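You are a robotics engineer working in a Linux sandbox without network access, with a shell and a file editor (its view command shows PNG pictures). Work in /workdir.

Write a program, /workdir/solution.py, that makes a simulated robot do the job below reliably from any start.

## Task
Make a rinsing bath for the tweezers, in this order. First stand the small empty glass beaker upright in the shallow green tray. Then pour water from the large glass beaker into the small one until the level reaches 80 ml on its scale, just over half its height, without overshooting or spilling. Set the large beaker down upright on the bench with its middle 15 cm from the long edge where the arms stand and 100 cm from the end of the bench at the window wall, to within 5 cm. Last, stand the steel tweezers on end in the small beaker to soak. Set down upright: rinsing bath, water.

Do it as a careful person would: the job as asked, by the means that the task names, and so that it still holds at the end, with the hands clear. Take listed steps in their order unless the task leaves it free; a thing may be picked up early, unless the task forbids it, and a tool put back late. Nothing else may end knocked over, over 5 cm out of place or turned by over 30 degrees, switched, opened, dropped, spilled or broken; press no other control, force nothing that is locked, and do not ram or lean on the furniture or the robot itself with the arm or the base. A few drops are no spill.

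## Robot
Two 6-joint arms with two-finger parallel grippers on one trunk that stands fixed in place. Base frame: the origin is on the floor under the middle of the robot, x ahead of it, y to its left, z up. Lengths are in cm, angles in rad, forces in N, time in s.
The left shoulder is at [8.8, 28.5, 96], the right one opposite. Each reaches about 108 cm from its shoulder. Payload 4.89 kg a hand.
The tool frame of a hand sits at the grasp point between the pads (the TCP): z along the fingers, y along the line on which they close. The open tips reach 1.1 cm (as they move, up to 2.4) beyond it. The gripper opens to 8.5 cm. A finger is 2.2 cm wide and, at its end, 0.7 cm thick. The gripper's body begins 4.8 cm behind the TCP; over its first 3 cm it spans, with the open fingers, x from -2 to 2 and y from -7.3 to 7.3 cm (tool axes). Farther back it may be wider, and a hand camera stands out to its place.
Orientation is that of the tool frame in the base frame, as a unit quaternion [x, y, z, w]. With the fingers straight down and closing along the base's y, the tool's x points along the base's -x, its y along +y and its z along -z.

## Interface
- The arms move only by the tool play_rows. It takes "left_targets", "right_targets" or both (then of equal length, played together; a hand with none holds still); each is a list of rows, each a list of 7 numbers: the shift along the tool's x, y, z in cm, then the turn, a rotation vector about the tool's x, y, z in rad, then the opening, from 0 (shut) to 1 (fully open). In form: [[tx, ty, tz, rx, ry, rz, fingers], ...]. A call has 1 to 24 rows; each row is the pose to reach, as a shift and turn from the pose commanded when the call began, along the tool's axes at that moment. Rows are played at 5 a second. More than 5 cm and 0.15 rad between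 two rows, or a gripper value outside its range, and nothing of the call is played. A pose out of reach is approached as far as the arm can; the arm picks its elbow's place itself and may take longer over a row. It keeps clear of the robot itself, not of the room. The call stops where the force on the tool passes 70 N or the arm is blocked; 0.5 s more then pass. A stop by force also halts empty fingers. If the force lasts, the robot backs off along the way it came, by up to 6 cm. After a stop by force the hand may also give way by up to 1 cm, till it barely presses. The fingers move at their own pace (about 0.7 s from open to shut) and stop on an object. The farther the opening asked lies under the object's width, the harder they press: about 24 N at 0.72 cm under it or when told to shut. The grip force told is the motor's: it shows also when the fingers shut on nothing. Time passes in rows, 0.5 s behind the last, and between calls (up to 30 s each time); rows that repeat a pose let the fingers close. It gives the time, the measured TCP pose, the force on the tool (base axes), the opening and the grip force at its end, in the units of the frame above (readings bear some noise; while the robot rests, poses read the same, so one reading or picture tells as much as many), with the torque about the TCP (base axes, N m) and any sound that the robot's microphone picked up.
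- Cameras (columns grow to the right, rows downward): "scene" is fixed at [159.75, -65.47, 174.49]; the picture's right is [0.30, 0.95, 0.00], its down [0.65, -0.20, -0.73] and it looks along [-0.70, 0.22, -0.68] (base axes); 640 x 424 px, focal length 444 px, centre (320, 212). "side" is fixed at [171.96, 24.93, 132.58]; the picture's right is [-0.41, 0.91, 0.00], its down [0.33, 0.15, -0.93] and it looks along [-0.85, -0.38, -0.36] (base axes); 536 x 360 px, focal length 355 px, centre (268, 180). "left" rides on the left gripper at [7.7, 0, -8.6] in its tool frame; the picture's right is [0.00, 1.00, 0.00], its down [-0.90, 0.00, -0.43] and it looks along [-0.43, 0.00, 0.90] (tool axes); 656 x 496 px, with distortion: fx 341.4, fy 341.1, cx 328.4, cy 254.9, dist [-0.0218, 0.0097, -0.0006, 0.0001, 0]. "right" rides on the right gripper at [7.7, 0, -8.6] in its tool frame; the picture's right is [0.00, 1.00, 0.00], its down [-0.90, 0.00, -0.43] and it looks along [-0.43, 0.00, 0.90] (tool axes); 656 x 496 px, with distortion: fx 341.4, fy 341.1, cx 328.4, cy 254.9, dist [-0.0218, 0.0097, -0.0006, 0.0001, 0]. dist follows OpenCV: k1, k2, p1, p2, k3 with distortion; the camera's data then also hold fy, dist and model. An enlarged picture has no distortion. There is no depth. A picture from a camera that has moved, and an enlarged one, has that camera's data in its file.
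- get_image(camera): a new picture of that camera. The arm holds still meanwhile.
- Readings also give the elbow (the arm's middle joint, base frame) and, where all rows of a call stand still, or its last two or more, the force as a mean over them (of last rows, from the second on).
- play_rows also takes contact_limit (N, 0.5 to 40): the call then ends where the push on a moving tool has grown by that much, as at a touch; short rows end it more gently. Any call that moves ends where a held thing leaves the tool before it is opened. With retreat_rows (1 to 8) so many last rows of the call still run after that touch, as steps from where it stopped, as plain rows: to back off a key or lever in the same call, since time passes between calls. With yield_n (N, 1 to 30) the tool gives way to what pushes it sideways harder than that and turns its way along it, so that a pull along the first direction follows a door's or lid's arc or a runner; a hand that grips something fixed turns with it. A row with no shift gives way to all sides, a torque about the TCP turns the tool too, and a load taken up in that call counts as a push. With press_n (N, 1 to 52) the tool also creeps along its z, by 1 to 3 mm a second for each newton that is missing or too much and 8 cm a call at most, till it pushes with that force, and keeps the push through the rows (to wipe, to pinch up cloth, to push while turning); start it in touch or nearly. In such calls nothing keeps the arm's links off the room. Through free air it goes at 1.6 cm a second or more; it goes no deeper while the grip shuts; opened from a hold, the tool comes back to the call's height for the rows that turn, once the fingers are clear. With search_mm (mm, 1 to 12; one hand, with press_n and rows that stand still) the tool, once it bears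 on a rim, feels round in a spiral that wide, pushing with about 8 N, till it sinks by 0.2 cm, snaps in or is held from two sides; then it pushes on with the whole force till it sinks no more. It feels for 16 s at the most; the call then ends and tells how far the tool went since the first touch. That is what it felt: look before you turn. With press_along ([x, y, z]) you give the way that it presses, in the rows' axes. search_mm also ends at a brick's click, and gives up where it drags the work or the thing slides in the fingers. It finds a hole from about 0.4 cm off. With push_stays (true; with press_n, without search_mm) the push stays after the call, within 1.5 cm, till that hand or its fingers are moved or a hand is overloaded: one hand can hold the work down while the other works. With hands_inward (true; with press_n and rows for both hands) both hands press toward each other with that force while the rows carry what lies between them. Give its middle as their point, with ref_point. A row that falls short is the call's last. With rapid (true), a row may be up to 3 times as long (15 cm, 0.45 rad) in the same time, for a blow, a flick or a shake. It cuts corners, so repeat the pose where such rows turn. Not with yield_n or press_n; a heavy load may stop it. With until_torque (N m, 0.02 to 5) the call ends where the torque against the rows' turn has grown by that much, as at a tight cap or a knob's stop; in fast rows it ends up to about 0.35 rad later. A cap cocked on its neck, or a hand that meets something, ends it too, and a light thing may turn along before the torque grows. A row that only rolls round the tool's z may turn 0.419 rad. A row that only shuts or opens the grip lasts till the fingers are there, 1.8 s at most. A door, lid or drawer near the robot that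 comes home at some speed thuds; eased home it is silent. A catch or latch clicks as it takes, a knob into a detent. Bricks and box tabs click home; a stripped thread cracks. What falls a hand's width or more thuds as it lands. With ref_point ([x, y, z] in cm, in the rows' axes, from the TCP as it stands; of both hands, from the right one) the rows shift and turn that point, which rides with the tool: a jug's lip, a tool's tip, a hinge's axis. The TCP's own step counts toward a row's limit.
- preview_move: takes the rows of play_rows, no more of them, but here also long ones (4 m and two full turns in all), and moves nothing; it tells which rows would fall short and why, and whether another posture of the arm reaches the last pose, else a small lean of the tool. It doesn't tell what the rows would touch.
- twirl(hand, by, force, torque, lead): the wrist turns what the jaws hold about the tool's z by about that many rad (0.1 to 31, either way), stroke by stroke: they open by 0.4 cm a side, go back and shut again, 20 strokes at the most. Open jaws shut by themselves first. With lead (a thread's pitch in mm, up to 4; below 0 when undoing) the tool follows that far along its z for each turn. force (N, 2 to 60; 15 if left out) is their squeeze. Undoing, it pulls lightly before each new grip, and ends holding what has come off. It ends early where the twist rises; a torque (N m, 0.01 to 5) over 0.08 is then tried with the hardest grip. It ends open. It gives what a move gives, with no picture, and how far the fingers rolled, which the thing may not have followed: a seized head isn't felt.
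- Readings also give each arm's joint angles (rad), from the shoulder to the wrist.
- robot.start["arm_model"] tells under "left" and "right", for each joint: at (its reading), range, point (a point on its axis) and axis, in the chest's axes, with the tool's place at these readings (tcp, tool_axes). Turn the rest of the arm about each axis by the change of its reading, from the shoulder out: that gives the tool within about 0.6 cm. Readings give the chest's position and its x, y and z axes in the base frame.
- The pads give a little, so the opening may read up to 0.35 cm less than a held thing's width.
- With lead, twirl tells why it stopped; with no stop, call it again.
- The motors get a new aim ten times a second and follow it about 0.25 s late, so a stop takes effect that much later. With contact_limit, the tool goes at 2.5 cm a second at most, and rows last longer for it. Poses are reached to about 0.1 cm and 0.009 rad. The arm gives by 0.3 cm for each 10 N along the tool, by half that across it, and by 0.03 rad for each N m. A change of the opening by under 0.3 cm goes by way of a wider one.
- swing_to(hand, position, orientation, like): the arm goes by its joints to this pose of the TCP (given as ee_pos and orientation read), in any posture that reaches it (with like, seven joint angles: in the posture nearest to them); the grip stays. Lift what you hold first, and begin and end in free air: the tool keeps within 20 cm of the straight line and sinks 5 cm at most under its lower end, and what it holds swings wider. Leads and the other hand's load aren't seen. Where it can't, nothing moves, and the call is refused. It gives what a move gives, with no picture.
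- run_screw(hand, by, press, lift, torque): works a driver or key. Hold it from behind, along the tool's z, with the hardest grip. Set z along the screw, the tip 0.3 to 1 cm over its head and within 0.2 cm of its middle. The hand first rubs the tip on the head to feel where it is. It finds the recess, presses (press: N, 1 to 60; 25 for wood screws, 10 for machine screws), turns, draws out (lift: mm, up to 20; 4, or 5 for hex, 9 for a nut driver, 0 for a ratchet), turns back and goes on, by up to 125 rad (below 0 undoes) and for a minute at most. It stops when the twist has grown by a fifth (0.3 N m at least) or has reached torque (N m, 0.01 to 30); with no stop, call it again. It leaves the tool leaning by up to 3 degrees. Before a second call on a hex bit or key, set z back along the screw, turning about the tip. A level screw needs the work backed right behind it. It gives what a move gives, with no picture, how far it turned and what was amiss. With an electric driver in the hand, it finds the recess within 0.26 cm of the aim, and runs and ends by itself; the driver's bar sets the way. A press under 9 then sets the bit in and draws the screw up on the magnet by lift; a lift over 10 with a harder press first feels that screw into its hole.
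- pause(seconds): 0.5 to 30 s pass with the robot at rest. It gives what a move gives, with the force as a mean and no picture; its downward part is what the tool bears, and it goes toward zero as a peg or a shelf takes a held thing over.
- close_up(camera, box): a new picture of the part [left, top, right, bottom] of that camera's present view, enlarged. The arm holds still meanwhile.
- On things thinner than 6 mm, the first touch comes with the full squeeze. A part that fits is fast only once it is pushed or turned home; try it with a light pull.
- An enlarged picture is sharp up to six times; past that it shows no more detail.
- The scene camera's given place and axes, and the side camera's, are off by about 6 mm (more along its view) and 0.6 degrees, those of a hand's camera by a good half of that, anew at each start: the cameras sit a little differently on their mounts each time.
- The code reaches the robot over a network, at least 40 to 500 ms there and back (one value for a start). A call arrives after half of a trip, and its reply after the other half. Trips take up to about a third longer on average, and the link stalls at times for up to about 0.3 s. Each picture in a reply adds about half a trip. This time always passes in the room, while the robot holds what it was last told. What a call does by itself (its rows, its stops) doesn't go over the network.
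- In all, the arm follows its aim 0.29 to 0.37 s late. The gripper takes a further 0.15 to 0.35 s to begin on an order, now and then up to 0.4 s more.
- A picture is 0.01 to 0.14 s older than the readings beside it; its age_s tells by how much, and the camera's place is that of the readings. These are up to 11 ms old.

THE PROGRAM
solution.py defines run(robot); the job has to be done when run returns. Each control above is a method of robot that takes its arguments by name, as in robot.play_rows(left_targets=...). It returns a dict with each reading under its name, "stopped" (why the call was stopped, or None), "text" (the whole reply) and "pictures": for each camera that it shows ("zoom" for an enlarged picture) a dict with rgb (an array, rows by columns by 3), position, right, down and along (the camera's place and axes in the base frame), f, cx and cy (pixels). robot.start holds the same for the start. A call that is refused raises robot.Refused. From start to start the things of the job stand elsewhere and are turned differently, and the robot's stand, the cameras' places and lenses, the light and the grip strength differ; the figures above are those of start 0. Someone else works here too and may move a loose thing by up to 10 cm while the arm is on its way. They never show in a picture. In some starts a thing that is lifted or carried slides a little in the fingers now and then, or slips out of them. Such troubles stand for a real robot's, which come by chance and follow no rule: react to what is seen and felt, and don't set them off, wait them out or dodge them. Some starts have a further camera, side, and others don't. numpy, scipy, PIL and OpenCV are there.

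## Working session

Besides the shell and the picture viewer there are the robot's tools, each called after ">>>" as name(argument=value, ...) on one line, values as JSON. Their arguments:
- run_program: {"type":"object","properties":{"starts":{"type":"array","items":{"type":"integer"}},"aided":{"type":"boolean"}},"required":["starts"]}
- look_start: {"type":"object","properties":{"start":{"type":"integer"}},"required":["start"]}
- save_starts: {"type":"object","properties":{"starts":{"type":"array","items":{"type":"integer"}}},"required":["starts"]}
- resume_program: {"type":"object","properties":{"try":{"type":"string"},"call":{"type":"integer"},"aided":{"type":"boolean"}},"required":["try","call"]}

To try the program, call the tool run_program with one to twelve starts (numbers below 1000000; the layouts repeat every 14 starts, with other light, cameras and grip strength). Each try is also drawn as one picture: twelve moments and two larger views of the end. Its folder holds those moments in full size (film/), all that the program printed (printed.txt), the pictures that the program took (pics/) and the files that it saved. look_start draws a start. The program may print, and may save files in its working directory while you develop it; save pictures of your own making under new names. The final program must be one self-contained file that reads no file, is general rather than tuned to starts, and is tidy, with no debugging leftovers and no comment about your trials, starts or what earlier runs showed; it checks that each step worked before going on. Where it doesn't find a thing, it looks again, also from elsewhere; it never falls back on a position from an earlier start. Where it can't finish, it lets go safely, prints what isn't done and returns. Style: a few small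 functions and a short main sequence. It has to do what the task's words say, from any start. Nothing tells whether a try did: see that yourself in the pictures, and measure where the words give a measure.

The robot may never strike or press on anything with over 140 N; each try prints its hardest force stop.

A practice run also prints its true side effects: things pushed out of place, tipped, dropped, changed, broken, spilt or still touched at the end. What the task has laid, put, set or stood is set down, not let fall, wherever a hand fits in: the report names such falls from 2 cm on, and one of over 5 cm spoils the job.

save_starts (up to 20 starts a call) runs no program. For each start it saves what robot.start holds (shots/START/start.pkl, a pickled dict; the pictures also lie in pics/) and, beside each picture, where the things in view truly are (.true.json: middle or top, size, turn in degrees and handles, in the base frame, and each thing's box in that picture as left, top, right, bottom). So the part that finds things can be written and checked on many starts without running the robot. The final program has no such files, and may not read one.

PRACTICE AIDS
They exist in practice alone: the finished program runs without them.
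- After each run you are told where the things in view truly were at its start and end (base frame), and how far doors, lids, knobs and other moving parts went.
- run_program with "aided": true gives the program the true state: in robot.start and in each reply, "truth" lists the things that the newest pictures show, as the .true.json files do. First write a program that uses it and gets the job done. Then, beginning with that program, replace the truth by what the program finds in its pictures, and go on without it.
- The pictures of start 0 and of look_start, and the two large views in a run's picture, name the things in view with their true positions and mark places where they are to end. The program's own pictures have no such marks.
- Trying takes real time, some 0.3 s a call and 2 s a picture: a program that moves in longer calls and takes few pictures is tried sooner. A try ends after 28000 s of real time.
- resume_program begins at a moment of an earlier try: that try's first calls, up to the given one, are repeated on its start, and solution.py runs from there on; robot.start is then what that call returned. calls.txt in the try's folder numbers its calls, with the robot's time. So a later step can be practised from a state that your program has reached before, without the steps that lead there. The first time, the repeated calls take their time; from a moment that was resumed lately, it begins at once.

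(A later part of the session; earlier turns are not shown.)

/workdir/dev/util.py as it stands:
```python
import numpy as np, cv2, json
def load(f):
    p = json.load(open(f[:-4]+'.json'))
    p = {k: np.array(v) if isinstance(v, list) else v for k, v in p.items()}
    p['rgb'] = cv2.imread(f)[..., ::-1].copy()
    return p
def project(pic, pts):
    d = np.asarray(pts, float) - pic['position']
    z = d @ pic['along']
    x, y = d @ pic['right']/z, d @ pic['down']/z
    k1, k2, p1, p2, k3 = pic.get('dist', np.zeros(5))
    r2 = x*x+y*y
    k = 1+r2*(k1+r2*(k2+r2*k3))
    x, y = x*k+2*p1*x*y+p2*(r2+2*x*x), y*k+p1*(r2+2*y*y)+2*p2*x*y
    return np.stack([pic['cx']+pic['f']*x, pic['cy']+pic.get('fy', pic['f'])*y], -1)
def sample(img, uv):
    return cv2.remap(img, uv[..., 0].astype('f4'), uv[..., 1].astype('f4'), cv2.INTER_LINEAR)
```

View /workdir/v/a.png

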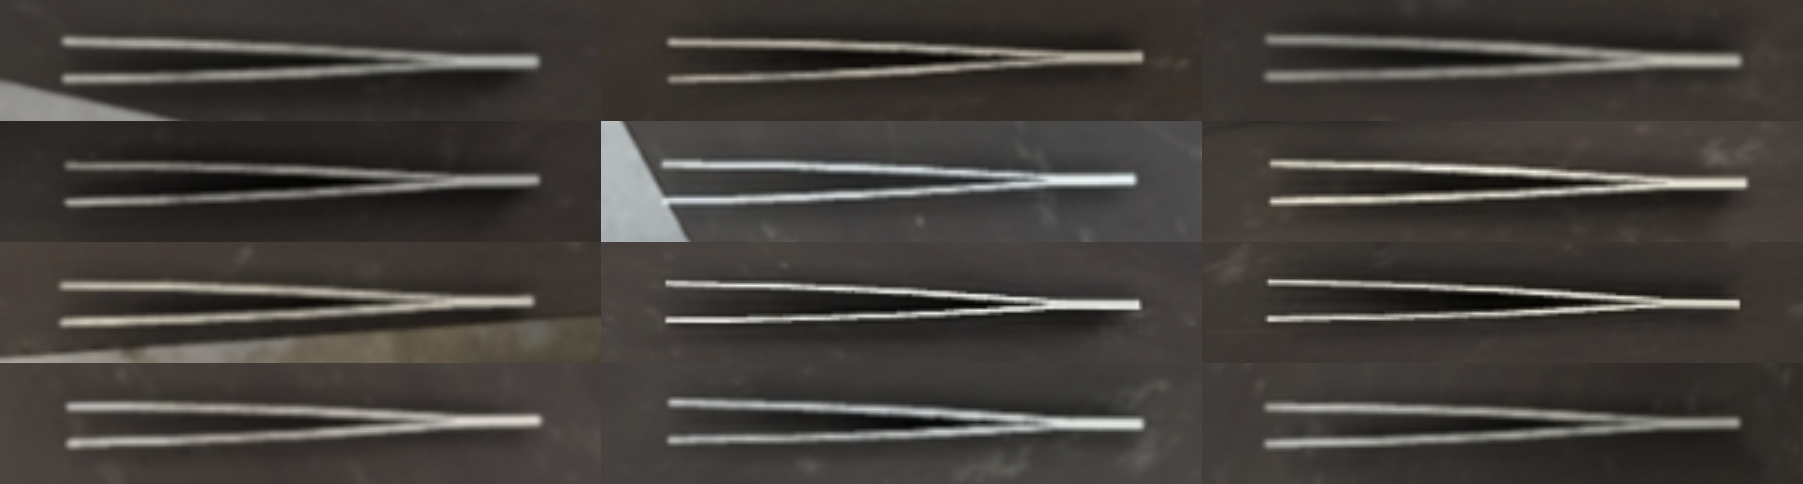

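```bash
cd /workdir; ls dev runs
```

```text
dev:
base.py
det.py
e1.py
e2.py
e3.py
e4.py
last.sh
mont.py
mounts.pkl
p.py
t1.py
t2.py
t3.py
t4.py
t5.py
util.py
vis.py

runs:
002_start9
003_start3
004_start3
005_start3
006_start3
007_start3
008_start0
008_start1
008_start10
008_start11
008_start13
008_start2
008_start4
008_start5
008_start6
008_start7
008_start8
008_start9
```

```bash
cd /workdir/dev; cat base.py; echo ------; cat vis.py; echo ------; cat det.py
```

```text
import numpy as np, cv2, pickle, json
from scipy.spatial.transform import Rotation as Rot
rad = np.radians
BENCH = 75.0
CAMERA = np.array([7.7, 0, -8.6])

def axes(pose):
    return Rot.from_euler('ZY', [pose[3], np.pi - pose[4]]).as_matrix()

def pose_for(point, yaw, tilt, offset=(0, 0, 0)):
    pose = np.array([0, 0, 0, yaw, tilt], float)
    pose[:3] = np.asarray(point) - axes(pose) @ offset
    return pose

def view_pose(target, yaw, slant, dist):
    ray = np.array([np.cos(yaw)*np.sin(slant), np.sin(yaw)*np.sin(slant), -np.cos(slant)])
    return pose_for(np.asarray(target) - dist*ray, yaw, slant - rad(25.5), CAMERA)

def wrap(a): return (a + np.pi) % (2*np.pi) - np.pi

class Arm:
    def __init__(s, robot, name):
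        s.robot, s.name = robot, name
        s.base = np.array([6.0, 42.0 if name == 'left' else -42.0])
        s.read(robot.start)
        s.opening = 1.0 if s.gap > 8.3 else 0.0
    def read(s, r):
        s.last = r
        s.p = np.array(r[s.name+'_ee_pos'], float)
        s.R = Rot.from_quat(r[s.name+'_orientation']).as_matrix()
        s.gap = r[s.name+'_finger_gap']
        s.q = r[s.name+'_joint angles']
        yaw = np.arctan2(-s.R[0, 1], s.R[1, 1])
        tilt = np.arctan2(-s.R[2, 0], -s.R[2, 2])
        s.pose = s.unwind(np.r_[s.p, yaw, tilt])
        return r
    def unwind(s, pose):
        d = pose[:2] - 24.2*axes(pose)[:2, 2] - s.base
        az = np.arctan2(d[1], d[0]) + np.arcsin(13.3/max(np.hypot(*d), 14))*np.sign(s.base[1])
        return np.r_[pose[:3], az + wrap(pose[3]-az), pose[4]]
    def rows(s, poses):
        return [[*(s.R.T@(p[:3]-s.p)), *Rot.from_matrix(s.R.T@axes(p)).as_rotvec(), s.opening] for p in poses]
    def play(s, poses, **kw):
        for i in range(0, len(poses), 24):
            r = s.read(s.robot.play_rows(**{s.name+'_targets': s.rows(poses[i:i+24])}, **kw))
            if r['stopped']:
                print('stopped', r['stopped']); break
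        return r
    def go(s, pose, step=3.0, turn=0.09, **kw):
        pose = s.unwind(np.asarray(pose, float))
        d = pose - s.pose
        n = int(max(2, np.ceil(np.linalg.norm(d[:3])/step), np.ceil(np.linalg.norm(d[3:])/turn)))
        t = (1-np.cos(np.pi*np.arange(1, n+1)/n))/2
        return s.play([s.pose+d*u for u in t] + [pose], **kw)
    def lift(s, z, **kw):
        return s.go(np.r_[s.pose[:2], z, s.pose[3:]], **kw)
    def grip(s, o):
        s.opening = o
        return s.play([s.pose]*2)

def truth(r):
    T = {}
    for t in r.get('truth', []):
        T[t['name']+('_top' if 'top' in t else '')] = t
    return T

def held(theta, r=3.4, H=9.3):
    x = np.linspace(-r, r, 400)
    return np.trapezoid(2*np.sqrt(np.maximum(r*r-x*x, 0))*np.clip(H-(r-x)*np.tan(theta), 0, None), x)
------
from util import *
from scipy import ndimage, optimize
from scipy.spatial.transform import Rotation as Rot
import pickle, glob
rad = np.radians
BENCH = 75.0
def logs():
    for n in (0,1,2,4,5,6,7,8,9,10,11,13):
        yield n, pickle.load(open(f'/workdir/runs/008_start{n}/log.pkl','rb'))

def frame(pic):
    return np.column_stack([pic['right'], pic['down'], pic['along']])

def corrected(pic, mount):
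    F = frame(pic)
    right, down, along = (F @ Rot.from_rotvec(mount[3:]).as_matrix()).T
    return dict(pic, position=pic['position'] + F @ mount[:3], right=right, down=down, along=along)

def rays(pic, uv):
    K = np.array([[pic['f'], 0, pic['cx']], [0, pic.get('fy', pic['f']), pic['cy']], [0, 0, 1]])
    xy = cv2.undistortPoints(np.reshape(uv, (-1, 1, 2)).astype(float), K, pic.get('dist'))[:, 0]
    d = np.c_[xy, np.ones(len(xy))] @ frame(pic).T
    return d / np.linalg.norm(d, axis=1, keepdims=True)

def grey(pic):
    return cv2.cvtColor(pic['rgb'], cv2.COLOR_RGB2GRAY)

def calibrate(pics, verbose=False):
    sift = cv2.SIFT_create(2500, contrastThreshold=0.015, enable_precise_upscale=True)
    keys = [sift.detectAndCompute(grey(p), None) for p in pics]
    pairs = []
    for i in range(len(pics)):
        for j in range(i):
            good = [m for m, n in cv2.BFMatcher().knnMatch(keys[i][1], keys[j][1], k=2) if m.distance < 0.75*n.distance]
            a = np.array([keys[i][0][m.queryIdx].pt for m in good]); b = np.array([keys[j][0][m.trainIdx].pt for m in good])
            moved = np.linalg.norm(a - b, axis=1) > 4
            if moved.any(): pairs.append((pics[i], pics[j], a[moved], b[moved]))
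    def misses(mount):
        out = []
        for p, q, a, b in pairs:
            p, q = corrected(p, mount), corrected(q, mount)
            u, v, base = rays(p, a), rays(q, b), q['position'] - p['position']
            size = np.hypot(*(np.linalg.norm(np.cross(base, w), axis=1) for w in (u, v)))
            out.append(p['f'] * np.cross(u, v) @ base / size)
        return np.r_[np.concatenate(out), mount[:3]/0.6, mount[3:]/0.012]
    mount = np.zeros(6)
    for scale in (3, 0.4):
        mount = optimize.least_squares(misses, mount, loss='cauchy', f_scale=scale, x_scale=[1]*3+[0.02]*3).x
    if verbose:
        m = misses(mount); print([len(p[2]) for p in pairs], np.median(abs(misses(np.zeros(6)))).round(2), np.median(abs(m)).round(2), mount[:3].round(2), np.degrees(mount[3:]).round(2))
    return mount

class View:
    def __init__(self, pic, mount, gap=8.5):
        pic = corrected(pic, mount)
        self.pic, self.rgb, self.eye, self.axes, self.gap = pic, pic['rgb'], pic['position'], frame(pic), gap
        self.fields = {}

    def pixels(self, points):
        p = self.pic
        d = (np.asarray(points) - self.eye).astype('f4') @ self.axes.astype('f4')
        depth = np.maximum(d[..., 2], 0.1)
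        x, y = d[..., 0]/depth, d[..., 1]/depth
        k1, k2, p1, p2, _ = map(float, p.get('dist', np.zeros(5)))
        r2 = np.minimum(x*x + y*y, 2)
        k = 1 + r2*(k1 + r2*k2)
        u = p['cx'] + p['f']*(x*k + 2*p1*x*y + p2*(r2 + 2*x*x))
        v = p['cy'] + p.get('fy', p['f'])*(y*k + 2*p2*x*y + p1*(r2 + 2*y*y))
        h, w = self.rgb.shape[:2]
        fingers = (y > np.clip(0.8*abs(x) - 0.25, 0.1, 0.38)) & (abs(x) > 0.04*self.gap - 0.05) | (y > 0.58)
        return u, v, (u > 1) & (u < w - 2) & (v > 1) & (v < h - 2) & ~fingers

    def sample(self, image, u, v):
        out = ndimage.map_coordinates(image, [v, u], order=1) if image.ndim == 2 else np.stack([self.sample(image[..., i], u, v) for i in range(image.shape[2])], -1)
        return out

    def field(self, blur):
        if blur not in self.fields:
            image = cv2.GaussianBlur(np.sqrt(self.rgb.astype('f4') + 8), (0, 0), 0.8)
            g = cv2.Sobel(image, -1, 1, 0) + 1j*cv2.Sobel(image, -1, 0, 1)
            turn, power = (ndimage.gaussian_filter(a.sum(2), blur) for a in (g*g, abs(g)**2))
            self.fields[blur] = turn / (power + FLOOR*np.median(power))
        return self.fields[blur]

    def match(self, curves, blur=1.0):
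        u, v, seen = self.pixels(curves)
        along = np.gradient(u + 1j*v, axis=-1)
        score = -(self.sample(self.field(blur), u, v) * np.conj(along**2)).real / (abs(along)**2 + 1e-9)
        return score * seen
FLOOR = 4
def circle(centre, radius, z, n=48):
    a = np.linspace(0, 2*np.pi, n, endpoint=False)
    c = np.asarray(centre)[..., None, :]
    return np.stack(np.broadcast_arrays(c[..., 0] + radius*np.cos(a), c[..., 1] + radius*np.sin(a), z), -1)

def grid(centre, half, step):
    axes = [c + np.arange(-h, h + 1e-6, s) for c, h, s in np.broadcast(centre, half, step)]
    return np.stack(np.meshgrid(*axes, indexing='ij'), -1)

def peak(places, scores):
    i = np.unravel_index(np.argmax(scores), scores.shape)
    return places[i], float(scores[i])

MOUNTS = pickle.load(open('/workdir/dev/mounts.pkl','rb'))
def views(n, L, keys):
    return [View(L[k], MOUNTS[n, 'right' if k.endswith('right') or k == 'tw' else 'left']) for k in keys]
------
from vis import *
from collections import namedtuple
Beaker = namedtuple('Beaker', 'radius height')
SMALL, LARGE = Beaker(2.72, 6.95), Beaker(3.42, 9.5)

def colours(view, points):
    u, v, seen = view.pixels(points)
    return view.sample(view.rgb.astype('f4'), u, v), seen

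def heading(a):
    return np.stack([np.cos(a), np.sin(a)], -1)

def on(xy, z):
    return np.concatenate([xy, np.broadcast_to(z, np.shape(xy)[:-1])[..., None]], -1)

def bench_edge(views, start, angle, across, along):
    best = (0, None, None)
    for a in angle + rad(np.arange(-6, 6.1, 0.5)):
        n, t = heading(a), heading(a + np.pi/2)
        d = np.arange(*across, 0.25)
        points = on(start + d[:, None, None]*n + np.arange(*along, 1.0)[:, None]*t, BENCH)
        steps = []
        for view in views:
            rgb, seen = colours(view, points)
            light = np.where(seen, np.log(rgb.mean(-1) + 5), np.nan)
            steps.append(light[:-4] - light[4:])
        steps = np.hstack(steps)
        score = np.nansum(np.clip(steps, -0.4, 0.4), 1)
        score = ndimage.uniform_filter1d(score, 3)
        i = np.argmax(score)
        if score[i] > best[0]:
            best = (score[i], a, start + d[i + 2]*n, np.isfinite(steps[i]).sum())
    return best

def beaker_score(views, kind, xy, floor, blur, n=48):
    rim, foot = circle(xy, kind.radius, floor + kind.height, n), circle(xy, kind.radius - 0.08, floor, n)
    total = sum(0.75*v.match(rim, blur).mean(-1) + 0.25*v.match(foot, blur).mean(-1) for v in views)
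    count = sum(v.pixels(rim)[2].mean(-1) for v in views)
    return total / np.maximum(count, max(1, len(views)/2))


def find_spout(views, centre):
    angles, a = rad(np.arange(0, 360, 2.0)), rad(np.linspace(-20, 20, 21))
    bump = 0.42*np.exp(-abs(a/rad(13))**1.5)
    def fit(r):
        return sum(v.match(on(centre + r[:, None]*heading(angles[:, None] + a), BENCH + LARGE.height), 2.0).mean(-1) for v in views)/len(views)
    return angles, fit(LARGE.radius + bump) - fit(LARGE.radius + 0.47 - bump)

def greenness(view, points):
    rgb, seen = colours(view, points)
    return np.clip((rgb[..., 1] - rgb[..., ::2].max(-1))/(rgb[..., 1] + 15), 0, 0.45)*seen, seen

def tray_outline(places):
    t = np.linspace(-0.8, 0.8, 10)
    sides = np.array([np.c_[t*TW, TH + 0*t], np.c_[t*TW, -TH + 0*t], np.c_[TW + 0*t, t*TH], np.c_[-TW + 0*t, t*TH]])
    x, y, a = (places[..., i, None, None] for i in range(3))
    c, s = np.cos(a), np.sin(a)
    return on(np.stack([x + c*sides[..., 0] - s*sides[..., 1], y + s*sides[..., 0] + c*sides[..., 1]], -1), BENCH + 2.6)
TW, TH = 5.42, 4.42
def search(score, start, stages):
    for half, step in stages:
        places = grid(start, half, step)
        start, value = peak(places, score(places))
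    return start, value

def find_tray(views, centre, half):
    xy = grid(centre, half, 0.5)
    green, seen = np.sum([greenness(v, on(xy, BENCH + 1)) for v in views], 0)
    middle, amount = peak(xy, ndimage.uniform_filter(green/np.maximum(seen, 1), 15, mode='constant'))
    def score(places):
        outline = tray_outline(places)
        return sum(v.match(outline).mean((-1, -2)) for v in views)/np.maximum(1, sum(v.pixels(outline)[2].mean((-1, -2)) for v in views))
    place, value = search(score, [*middle, 0], [([2, 2, 1.6], [0.25, 0.25, 0.08]), ([0.3, 0.3, 0.08], [0.06, 0.06, 0.016])])
    return place, value, amount

def tweezers_kernel(angle, step):
    xy = grid([0, 0], 7.6, step)
    s, t = xy @ heading(angle), abs(xy @ heading(angle + np.pi/2))
    leg = np.interp(s, [-5.9, 5.9], [TIP, JOINT])
    legs = np.exp(-((t - leg)/0.16)**2)*(abs(s) < 5.9)
    around = (abs(s) < 7.2) & (t < leg + 1.1) & ((t > leg + 0.4) | (abs(s) > 6.1))
    ends = (abs(s) < 7.2) & (abs(s) > 6.1) & (t < leg + 0.3)
    return (legs/legs.sum() - 0.8*around/around.sum() - 0.2*ends/ends.sum()).astype('f4')
TIP, JOINT = 0.55, 0.03
def find_tweezers(views, centre, half, step=0.1, angles=rad(np.arange(0, 360, 3.0))):
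    xy = grid(centre, half, step)
    ridges, count = 0, 0
    for view in views:
        rgb, seen = colours(view, on(xy, BENCH + 0.6))
        light = rgb.min(-1)
        ground = ndimage.grey_opening(light, int(0.8/step))
        ridges, count = ridges + seen*np.clip((light - ground)/(ground + 10), 0, 1), count + seen
    ridges = (ridges/np.maximum(count, 1)).astype('f4')
    found = [(*peak(xy, cv2.filter2D(ridges, -1, tweezers_kernel(a, step), borderType=cv2.BORDER_CONSTANT)), a) for a in angles]
    return sorted(found, key=lambda f: -f[1]), ridges
```

```bash
cd /workdir/dev; cat e3.py; echo ------; cat e4.py; echo -----; cat t4.py; echo ----; cat t5.py; echo ---; cat util.py; cat mont.py; cat last.sh
```

```text
def run(robot):
    L = Arm(robot, 'left'); R = Arm(robot, 'right'); L.opening = 0.7; R.opening = 1
    s = np.array([59.0, -10.8, 78.9]); lean = rad(20)
    yaw = rad(90); h = np.array([np.cos(yaw), np.sin(yaw), 0])
    lip = axes([0, 0, 0, 0, lean]).T @ [3.9, 0, 3.2]
    def at(theta):
        a = np.interp(theta, [0, rad(48)], [-1.5, 2.85+OFF])
        t = max(theta, rad(48))
        z = 82.4 + (CLEAR-0.35+(2.85+OFF)*np.cos(t))/np.sin(t) + np.interp(theta, [0, rad(48)], [3.0, 0])
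        return pose_for(np.r_[(s + (a-2.85)*h)[:2], z], yaw, lean-theta, lip)
    box = [228, 160, 468, 330]
    L.go(np.r_[at(0)[:2], L.pose[2:]], step=1); L.go(at(0), step=1)
    L.play([at(rad(a)) for a in 47*np.sin(np.linspace(0.1, np.pi/2, 20))])
    robot.close_up(camera='right', box=box)
    for seq in SEQS:
        r = L.play([at(rad(a)) for a in seq])
        robot.close_up(camera='right', box=box)
        print(r['time'], np.degrees(lean-L.pose[4]).round(2))
    L.play([at(rad(a)) for a in np.linspace(SEQS[-1][-1], 0, 16)])
    robot.close_up(camera='right', box=box)
    L.lift(93, step=1.5); L.go(np.r_[60, 14, 93, L.pose[3:]], step=2.5)
    for yw, sl in ((20, 40), (60, 55), (110, 60), (110, 25)):
        R.go(view_pose([s[0], s[1], 80], rad(yw), rad(sl), 26))
        robot.close_up(camera='right', box=box)
------
def both(robot, arms, poses, step=4.0, turn=0.11):
    poses = [a.unwind(np.asarray(p, float)) for a, p in zip(arms, poses)]
    ds = [p - a.pose for a, p in zip(arms, poses)]
    n = int(min(22, max(3, *[np.ceil(max(np.linalg.norm(d[:3])/step, np.linalg.norm(d[3:])/turn)*1.3) for d in ds])))
    t = np.r_[(1-np.cos(np.pi*np.arange(1, n+1)/n))/2, 1, 1]
    r = robot.play_rows(rapid=True, **{a.name+'_targets': a.rows([a.pose+d*u for u in t]) for a, d in zip(arms, ds)})
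    if r['stopped']: print(r['stopped'])
    for a in arms: a.read(r)

def run(robot):
    T = truth(robot.start)
    L = Arm(robot, 'left'); R = Arm(robot, 'right')
    log = {}
    def snap(name, cam, box=None):
        r = robot.get_image(camera=cam) if box is None else robot.close_up(camera=cam, box=box)
        T.update(truth(r))
        log[name] = r['pictures']['zoom' if box else cam]
    for c in ('left', 'right'): log['start_'+c] = robot.start['pictures'][c]
    both(robot, (L, R), [view_pose([47, y, 75], 0, 0, 55) for y in (38, -38)])
    for c in ('left', 'right'): snap('over_'+c, c)
    top = T['bench back strip_top']['top']; edge, end = top[0]-13, top[1]+135
    for i, yaw in enumerate((rad(-70), rad(20))):
        both(robot, (L, R), [view_pose([edge+16, end-62, 75], yaw, rad(15), 42), view_pose([edge+16, end-118, 75], -yaw*0.7, rad(15), 42)])
        for c in ('left', 'right'): snap(f'work{i}_'+c, c)
    s = np.array(T['small rinsing beaker']['centre']); b = np.array(T['water beaker']['centre'])
    tw = T['steel tweezers']; t = np.array(tw['centre'])
    yaw = np.arctan2(*(b-s)[1::-1])
    if abs(wrap(yaw+0.5)) > np.pi/2: yaw += np.pi
    both(robot, (L, R), [[s[0], s[1], 91, yaw, 0], [t[0], t[1], 90, rad(tw['yaw']), rad(-25)]])
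    snap('small', 'left'); snap('small_z', 'left', [208, 70, 448, 300]); snap('tw', 'right')
    both(robot, (L, R), [view_pose([b[0], b[1], 84.5], yaw, rad(8), 20), [t[0], t[1], 100, 0, 0]])
    snap('large_top', 'left'); snap('large_top_z', 'left', [228, 170, 428, 340])
    spout = rad(T['water beaker']['yaw']+180)
    both(robot, (L,), [[b[0], b[1], 93, spout, rad(20)]])
    snap('large', 'left'); snap('large_z', 'left', [208, 30, 448, 280])
    log['truth'] = T
    pickle.dump(log, open('log.pkl', 'wb'))
-----
from det import *
from t5 import truec
import time
ims=[]
for n, L in logs():
    T = L['truth']; top = T['bench back strip_top']['top']; edge, end = top[0]-13, top[1]+135
    W = views(n, L, ('work0_left','work1_left','work0_right','work1_right'))
    t=time.time(); print(n, end=' ')
    for kind, name, key in ((LARGE,'water beaker','large_top_z'), (LARGE,'water beaker','large_z'), (SMALL,'small rinsing beaker','small_z')):
        c = truec(T, name)
        Z = views(n, L, (key,))
        q, sq = search(lambda g: beaker_score(Z, kind, g, BENCH, 3.0), c+0.3, [(1.0, 0.05)])
        print((q-c).round(2), round(sq,2), end=' ')
        if kind is LARGE:
            a, s = find_spout(Z, q); i = s.argmax(); d = abs((a-a[i]+np.pi)%(2*np.pi)-np.pi)
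            print('sp', round((np.degrees(a[i])-T[name]['yaw'])%360-180), s[i].round(2), s[d>0.5].max().round(2), end=' | ')
    p, v, am = find_tray(W, [edge+17, end-75], [17, 45]); tt = T['good cell tray_top']
    print('\n    tray', (p[:2]-tt['top'][:2]).round(2), round((np.degrees(p[2])-tt['yaw']+90)%180-90), round(v,2), round(am,2), round(time.time()-t,1), end=' | ')
    tw = T['steel tweezers']
    t=time.time()
    f, _ = find_tweezers(W[2:], [edge+17, end-115], [22, 38], 0.15, rad(np.arange(0,360,4.)))
    other = [g for g in f if np.linalg.norm(g[0]-f[0][0])>5]
    print('tw', (f[0][0]-tw['centre'][:2]).round(1), round((np.degrees(f[0][2])-tw['yaw']+180)%360-180), round(f[0][1],2), round(other[0][1],2) if other else None, round(time.time()-t,1), end=' | ')
    f, r = find_tweezers(views(n,L,('tw',)), f[0][0], 9, 0.06, f[0][2]+rad(np.r_[-5:5.1:1, 175:185.1:1]))
    d = f[0][0]-tw['centre'][:2]; a = rad(tw['yaw'])
    flip = [g for g in f if abs(g[2]-f[0][2])>1]
    print(round(d@heading(a),2), round(d@heading(a+np.pi/2),2), round((np.degrees(f[0][2])-tw['yaw']+180)%360-180), round(f[0][1],2), round(flip[0][1],2), round(time.time()-t,1))
    xy = f[0][0] + grid([0,0],[1.5,7.5],0.025) @ np.array([heading(f[0][2]+np.pi/2), heading(f[0][2])])
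    ims.append(colours(views(n,L,('tw',))[0], on(xy,75.6))[0].astype('u1'))
cv2.imwrite('/workdir/v/a.png',np.hstack([np.vstack(ims[:4]),np.vstack(ims[4:8]),np.vstack(ims[8:])])[...,::-1])
----
from det import *
def truec(T, name):
    t = T[name]; return np.array(t['centre'][:2]) - (0.2 if name[0]=='w' else 0.1)*heading(rad(t['yaw']+180))
if __name__ == '__main__':
  for name, keys in (('water beaker', ('large_top_z','large_z')), ('small rinsing beaker', ('small_z',))):
   for key in keys:
    rs = np.arange(2.4, 4.0, 0.02); zs = np.arange(74.5, 85.5, 0.04)
    acc = 0
    for n, L in logs():
        c = truec(L['truth'], name)
        v, = views(n, L, (key,))
        acc = acc + np.stack([v.match(circle(np.tile(c,(len(zs),1)), r, zs[:,None], 60), 3).mean(-1) for r in rs], 1)
    acc/=12
    mx = (acc == ndimage.maximum_filter(acc, 21)) & (acc > 0.45)
    print(name, key, [(round(zs[i],2), round(rs[j],2), round(float(acc[i,j]),2)) for i,j in zip(*np.nonzero(mx))])
  rows=[]
  for n, L in logs():
    T=L['truth']; c=truec(T,'water beaker'); sp=rad(T['water beaker']['yaw']+180)
    v, = views(n, L, ('large_top_z',))
    a = sp+rad(np.linspace(-180,180,900)); r = np.linspace(4.2,3.0,80)
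    rgb,_ = colours(v, on(c+r[:,None,None]*heading(a), 84.35))
    rows.append(np.clip(rgb*1.6,0,255).astype('u1'))
  cv2.imwrite('/workdir/v/a.png',np.hstack([np.vstack(rows[:6]),np.vstack(rows[6:])])[...,::-1])
---
import numpy as np, cv2, json
def load(f):
    p = json.load(open(f[:-4]+'.json'))
    p = {k: np.array(v) if isinstance(v, list) else v for k, v in p.items()}
    p['rgb'] = cv2.imread(f)[..., ::-1].copy()
    return p
def project(pic, pts):
    d = np.asarray(pts, float) - pic['position']
    z = d @ pic['along']
    x, y = d @ pic['right']/z, d @ pic['down']/z
    k1, k2, p1, p2, k3 = pic.get('dist', np.zeros(5))
    r2 = x*x+y*y
    k = 1+r2*(k1+r2*(k2+r2*k3))
    x, y = x*k+2*p1*x*y+p2*(r2+2*x*x), y*k+p1*(r2+2*y*y)+2*p2*x*y
    return np.stack([pic['cx']+pic['f']*x, pic['cy']+pic.get('fy', pic['f'])*y], -1)
def sample(img, uv):
    return cv2.remap(img, uv[..., 0].astype('f4'), uv[..., 1].astype('f4'), cv2.INTER_LINEAR)
#!/usr/bin/env python3
import sys, cv2, numpy as np
out, cols, w = sys.argv[1], int(sys.argv[2]), int(sys.argv[3])
ims = []
for f in sys.argv[4:]:
    im = cv2.imread(f)
    h = int(w*0.756)
    s = min(w/im.shape[1], h/im.shape[0])
    im = cv2.resize(im, None, fx=s, fy=s, interpolation=cv2.INTER_AREA)[:h, :w]
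    c = np.zeros((h, w, 3), np.uint8); c[:im.shape[0], :im.shape[1]] = im
    cv2.putText(c, f.split('/')[-1][:-4], (3, 12), 0, 0.4, (0, 255, 255), 1)
    ims.append(c)
while len(ims) % cols: ims.append(np.zeros_like(ims[0]))
cv2.imwrite(out, np.vstack([np.hstack(ims[i:i+cols]) for i in range(0, len(ims), cols)]))
#!/bin/bash
# montage (rotated upright) of the last run's zoom pictures
cd /workdir/runs; d=$(ls -d * | tail -1); echo $d
python3 - $d ${1:-3} ${2:-520} <<'PY'
import sys,glob,cv2,numpy as np
fs=sorted(glob.glob(sys.argv[1]+'/pics/*_zoom.png')); cols=int(sys.argv[2]); w=int(sys.argv[3])
ims=[]
for f in fs:
    im=cv2.imread(f)[::-1,::-1]; im=cv2.resize(im,(w,int(w*0.75)),interpolation=cv2.INTER_AREA).copy()
    cv2.putText(im,f.split('/')[-1][:3],(3,12),0,0.4,(0,255,255),1); ims.append(im)
while len(ims)%cols: ims.append(np.zeros_like(ims[0]))
cv2.imwrite('/workdir/v/a.png',np.vstack([np.hstack(ims[i:i+cols]) for i in range(0,len(ims),cols)]))
PY
```

View /workdir/start0/pics/000_scene.png

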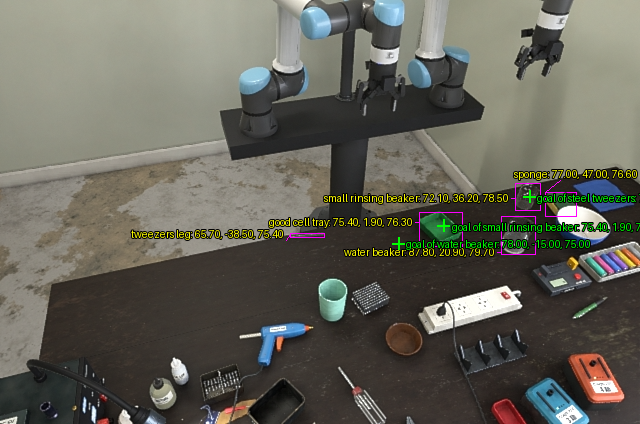

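```bash
cd /workdir; ls runs/008_start5 runs/008_start5/pics; python3 - <<'E'
import pickle,numpy as np
for n in range(14):
    import json,glob
    s=pickle.load(open(f'shots/{n}/start.pkl','rb'))
    T={}
    for f in glob.glob(f'shots/{n}/pics/*.true.json'):
        d=json.load(open(f))
        for t in (d if isinstance(d,list) else d.get('things',d)):
            T[t['name']+('_top' if 'top' in t else '')]=t
    top=T['bench back strip_top']['top']; edge,end=top[0]-13,top[1]+135
    def f(k):
        t=T.get(k)
        if not t: return None
        c=t.get('centre',t.get('top'))
        return (round(c[0],1),round(c[1],1),round(t['yaw']))
    print(n,edge,end,'S',f('small rinsing beaker'),'L',f('water beaker'),'tray',f('good cell tray_top'),'tw',f('steel tweezers'),np.round(s['left_ee_pos']),np.round(s['right_ee_pos']))
print(T.keys())
print(s.keys())
E
```

```text
runs/008_start5:
calls.txt
film
film.png
log.pkl
pics
printed.txt
solution.py

runs/008_start5/pics:
000_left.json
000_left.png
000_right.json
000_right.png
000_scene.json
000_scene.png
000_side.json
000_side.png
002_left.json
002_left.png
003_right.json
003_right.png
006_left.json
006_left.png
007_right.json
007_right.png
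010_left.json
010_left.png
011_right.json
011_right.png
013_left.json
013_left.png
014_zoom.json
014_zoom.png
015_right.json
015_right.png
018_left.json
018_left.png
019_zoom.json
019_zoom.png
022_left.json
022_left.png
023_zoom.json
023_zoom.png
0 63.0 85.0 S (72.1, 36.2, -121) L (87.8, 20.9, -86) tray (75.4, 1.9, -168) tw (65.0, -39.6, 77) [ 54.  38. 114.] [ 54. -14. 110.]
1 28.0 75.0 S (54.2, 14.4, -70) L (39.0, 6.1, 114) tray (53.1, -8.6, -14) tw (52.1, -43.3, 96) [ 52.  20. 110.] [ 60. -37. 111.]
2 33.0 75.0 S (37.8, 19.7, 115) L (47.2, 7.6, 166) tray (40.9, -12.2, 87) tw None [ 59.  30. 110.] [ 54. -25. 111.]
3 38.0 75.0 S (47.4, 20.8, -84) L (58.4, 16.9, -162) tray (59.0, -10.9, -27) tw (46.2, -53.4, 25) [ 54.  16. 113.] [ 52. -20. 116.]
4 33.0 75.0 S (50.0, 15.2, 177) L (42.1, 6.1, 7) tray (40.8, -6.1, 108) tw (46.6, -51.6, 27) [ 53.  17. 108.] [ 60. -25. 109.]
5 38.0 70.0 S (42.1, 18.4, -105) L (52.7, 12.1, 2) tray (50.4, -7.5, -62) tw (45.5, -61.4, -77) [ 54.  13. 110.] [ 59. -34. 115.]
6 33.0 70.0 S (35.8, 21.2, -97) L (46.1, 13.2, 90) tray (37.7, -14.5, 18) tw (38.3, -51.9, 29) [ 52.  20. 112.] [ 58. -31. 115.]
7 28.0 75.0 S (35.0, 21.5, 55) L (53.4, 13.9, 70) tray (51.3, -5.8, 133) tw None [ 57.  29. 112.] [ 67. -23. 106.]
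8 33.0 75.0 S (39.7, 25.3, 29) L (54.8, 17.8, 74) tray (41.6, -1.4, -57) tw (39.7, -43.6, -61) [ 51.  31. 111.] [ 54. -13. 110.]
9 28.0 80.0 S (49.1, 18.7, 147) L (44.4, 9.0, 179) tray (32.8, -7.0, 122) tw (34.6, -25.6, -83) [ 48.  28. 110.] [ 53. -18. 113.]
10 38.0 75.0 S (43.1, 23.5, 45) L (46.9, 10.8, -148) tray (43.8, -4.7, 34) tw (61.9, -35.3, 101) [ 64.  39. 109.] [ 59. -19. 114.]
11 28.0 75.0 S (32.1, 19.6, -1) L (36.0, 10.3, 131) tray (41.2, -6.5, 54) tw (41.3, -54.9, -72) [ 59.  18. 111.] [ 56. -25. 115.]
12 38.0 75.0 S (53.2, 23.6, 5) L (62.5, 13.4, -51) tray (48.5, -4.3, 43) tw (49.4, -41.6, 27) [ 58.  24. 106.] [ 51. -23. 106.]
13 33.0 70.0 S (43.1, 19.9, -11) L (43.0, 8.9, 82) tray (42.7, -12.7, -73) tw (43.8, -38.7, 162) [ 62.  18. 107.] [ 50. -26. 113.]
dict_keys(['small rinsing beaker', 'good cell tray_top', 'water beaker', 'bench back strip_top', 'steel tweezers', 'sliding cell contact', 'blue sponge bowl', 'load test key', 'lithium cell', 'cell tester', 'untested cell tray', 'sponge'])
dict_keys(['stopped', 'text', 'time', 'left_ee_pos', 'left_orientation', 'left_wrist_force', 'left_wrist_torque', 'left_finger_gap', 'left_grasp_force', 'left_joint angles', 'left_elbow', 'right_ee_pos', 'right_orientation', 'right_wrist_force', 'right_wrist_torque', 'right_finger_gap', 'right_grasp_force', 'right_joint angles', 'right_elbow', 'chest position', 'chest axes', 'pictures', 'arm_model'])
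```

```bash
cd /workdir; python3 dev/mont.py v/a.png 3 560 runs/008_start{0,1,5,6,9,10}/pics/002_left.png
```

```text
(no output)
```

View /workdir/v/a.png

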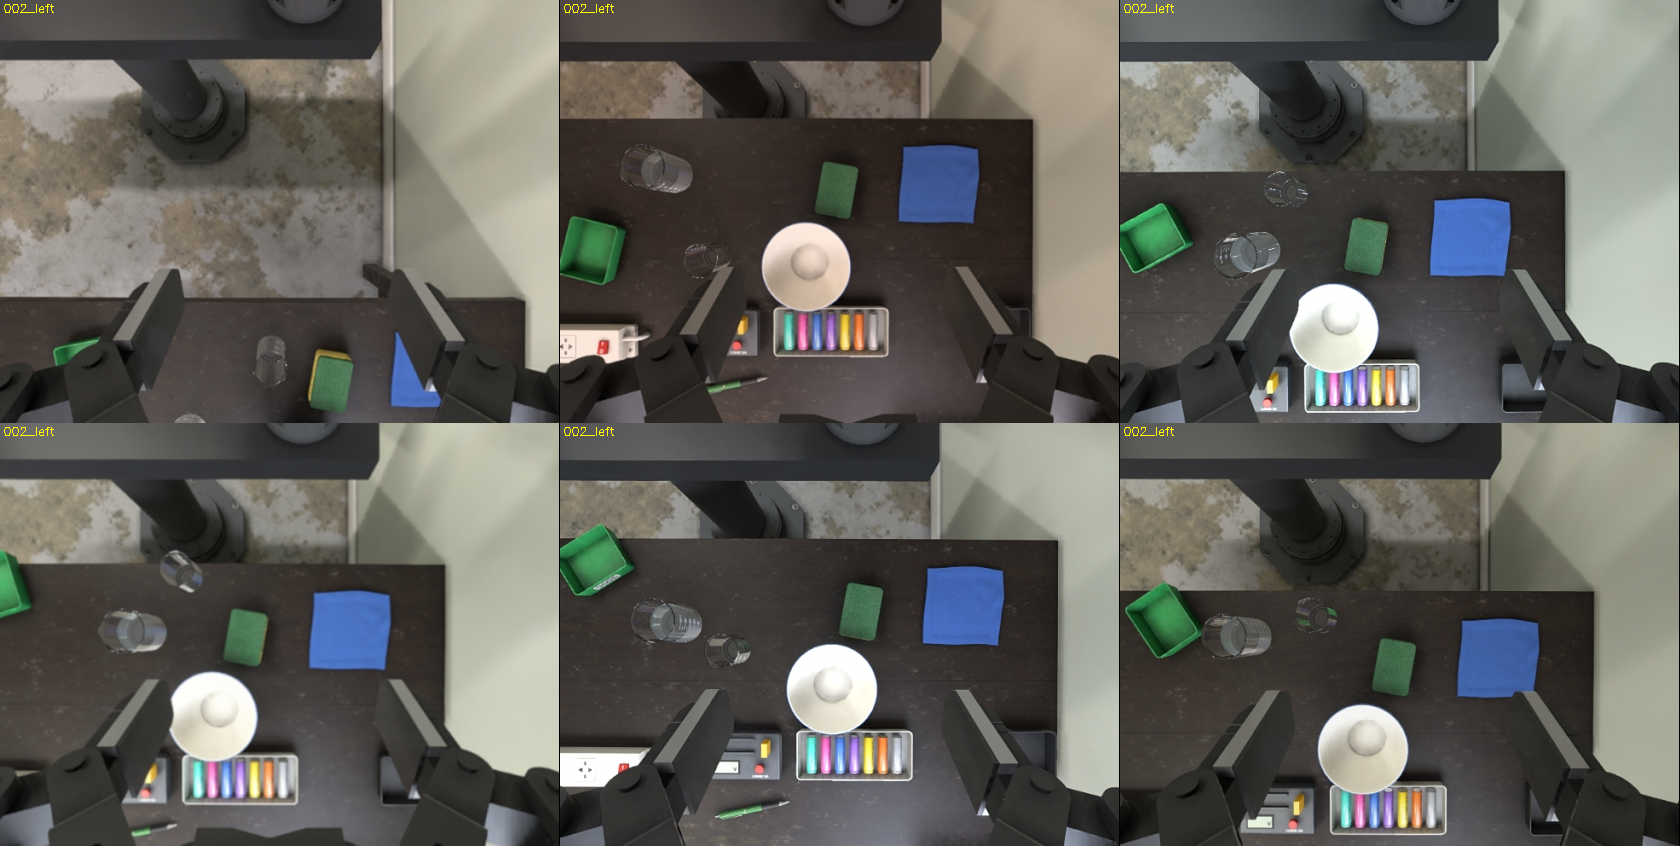

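```bash
cd /workdir; ls runs/007_start3/pics runs/005_start3/pics runs/004_start3/pics | grep png | tr '\n' ' '; python3 - <<'PY'
import sys,glob,cv2,numpy as np
fs=sorted(glob.glob('runs/007_start3/pics/*_zoom.png')); cols=4; w=420
ims=[]
for f in fs:
    im=cv2.imread(f)[::-1,::-1]; im=cv2.resize(im,(w,int(w*0.75)),interpolation=cv2.INTER_AREA).copy()
    cv2.putText(im,f.split('/')[-1][:3],(3,12),0,0.4,(0,255,255),1); ims.append(im)
while len(ims)%cols: ims.append(np.zeros_like(ims[0]))
cv2.imwrite('/workdir/v/a.png',np.vstack([np.hstack(ims[i:i+cols]) for i in range(0,len(ims),cols)]))
PY
```

```text
000_left.png 000_right.png 000_scene.png 000_side.png 008_left.png 010_left.png 017_left.png 019_left.png 022_left.png 025_left.png 039_zoom.png 043_zoom.png 047_zoom.png 051_zoom.png 055_zoom.png 059_zoom.png 063_zoom.png 067_zoom.png 071_zoom.png 075_zoom.png 079_zoom.png 083_zoom.png 086_right.png 092_zoom.png 040_zoom.png 042_zoom.png 045_zoom.png 047_zoom.png 049_zoom.png 052_right.png 042_zoom.png 045_zoom.png 047_zoom.png 050_zoom.png 052_zoom.png 055_zoom.png 057_zoom.png 062_zoom.png 064_zoom.png 067_zoom.png 069_zoom.png 
```

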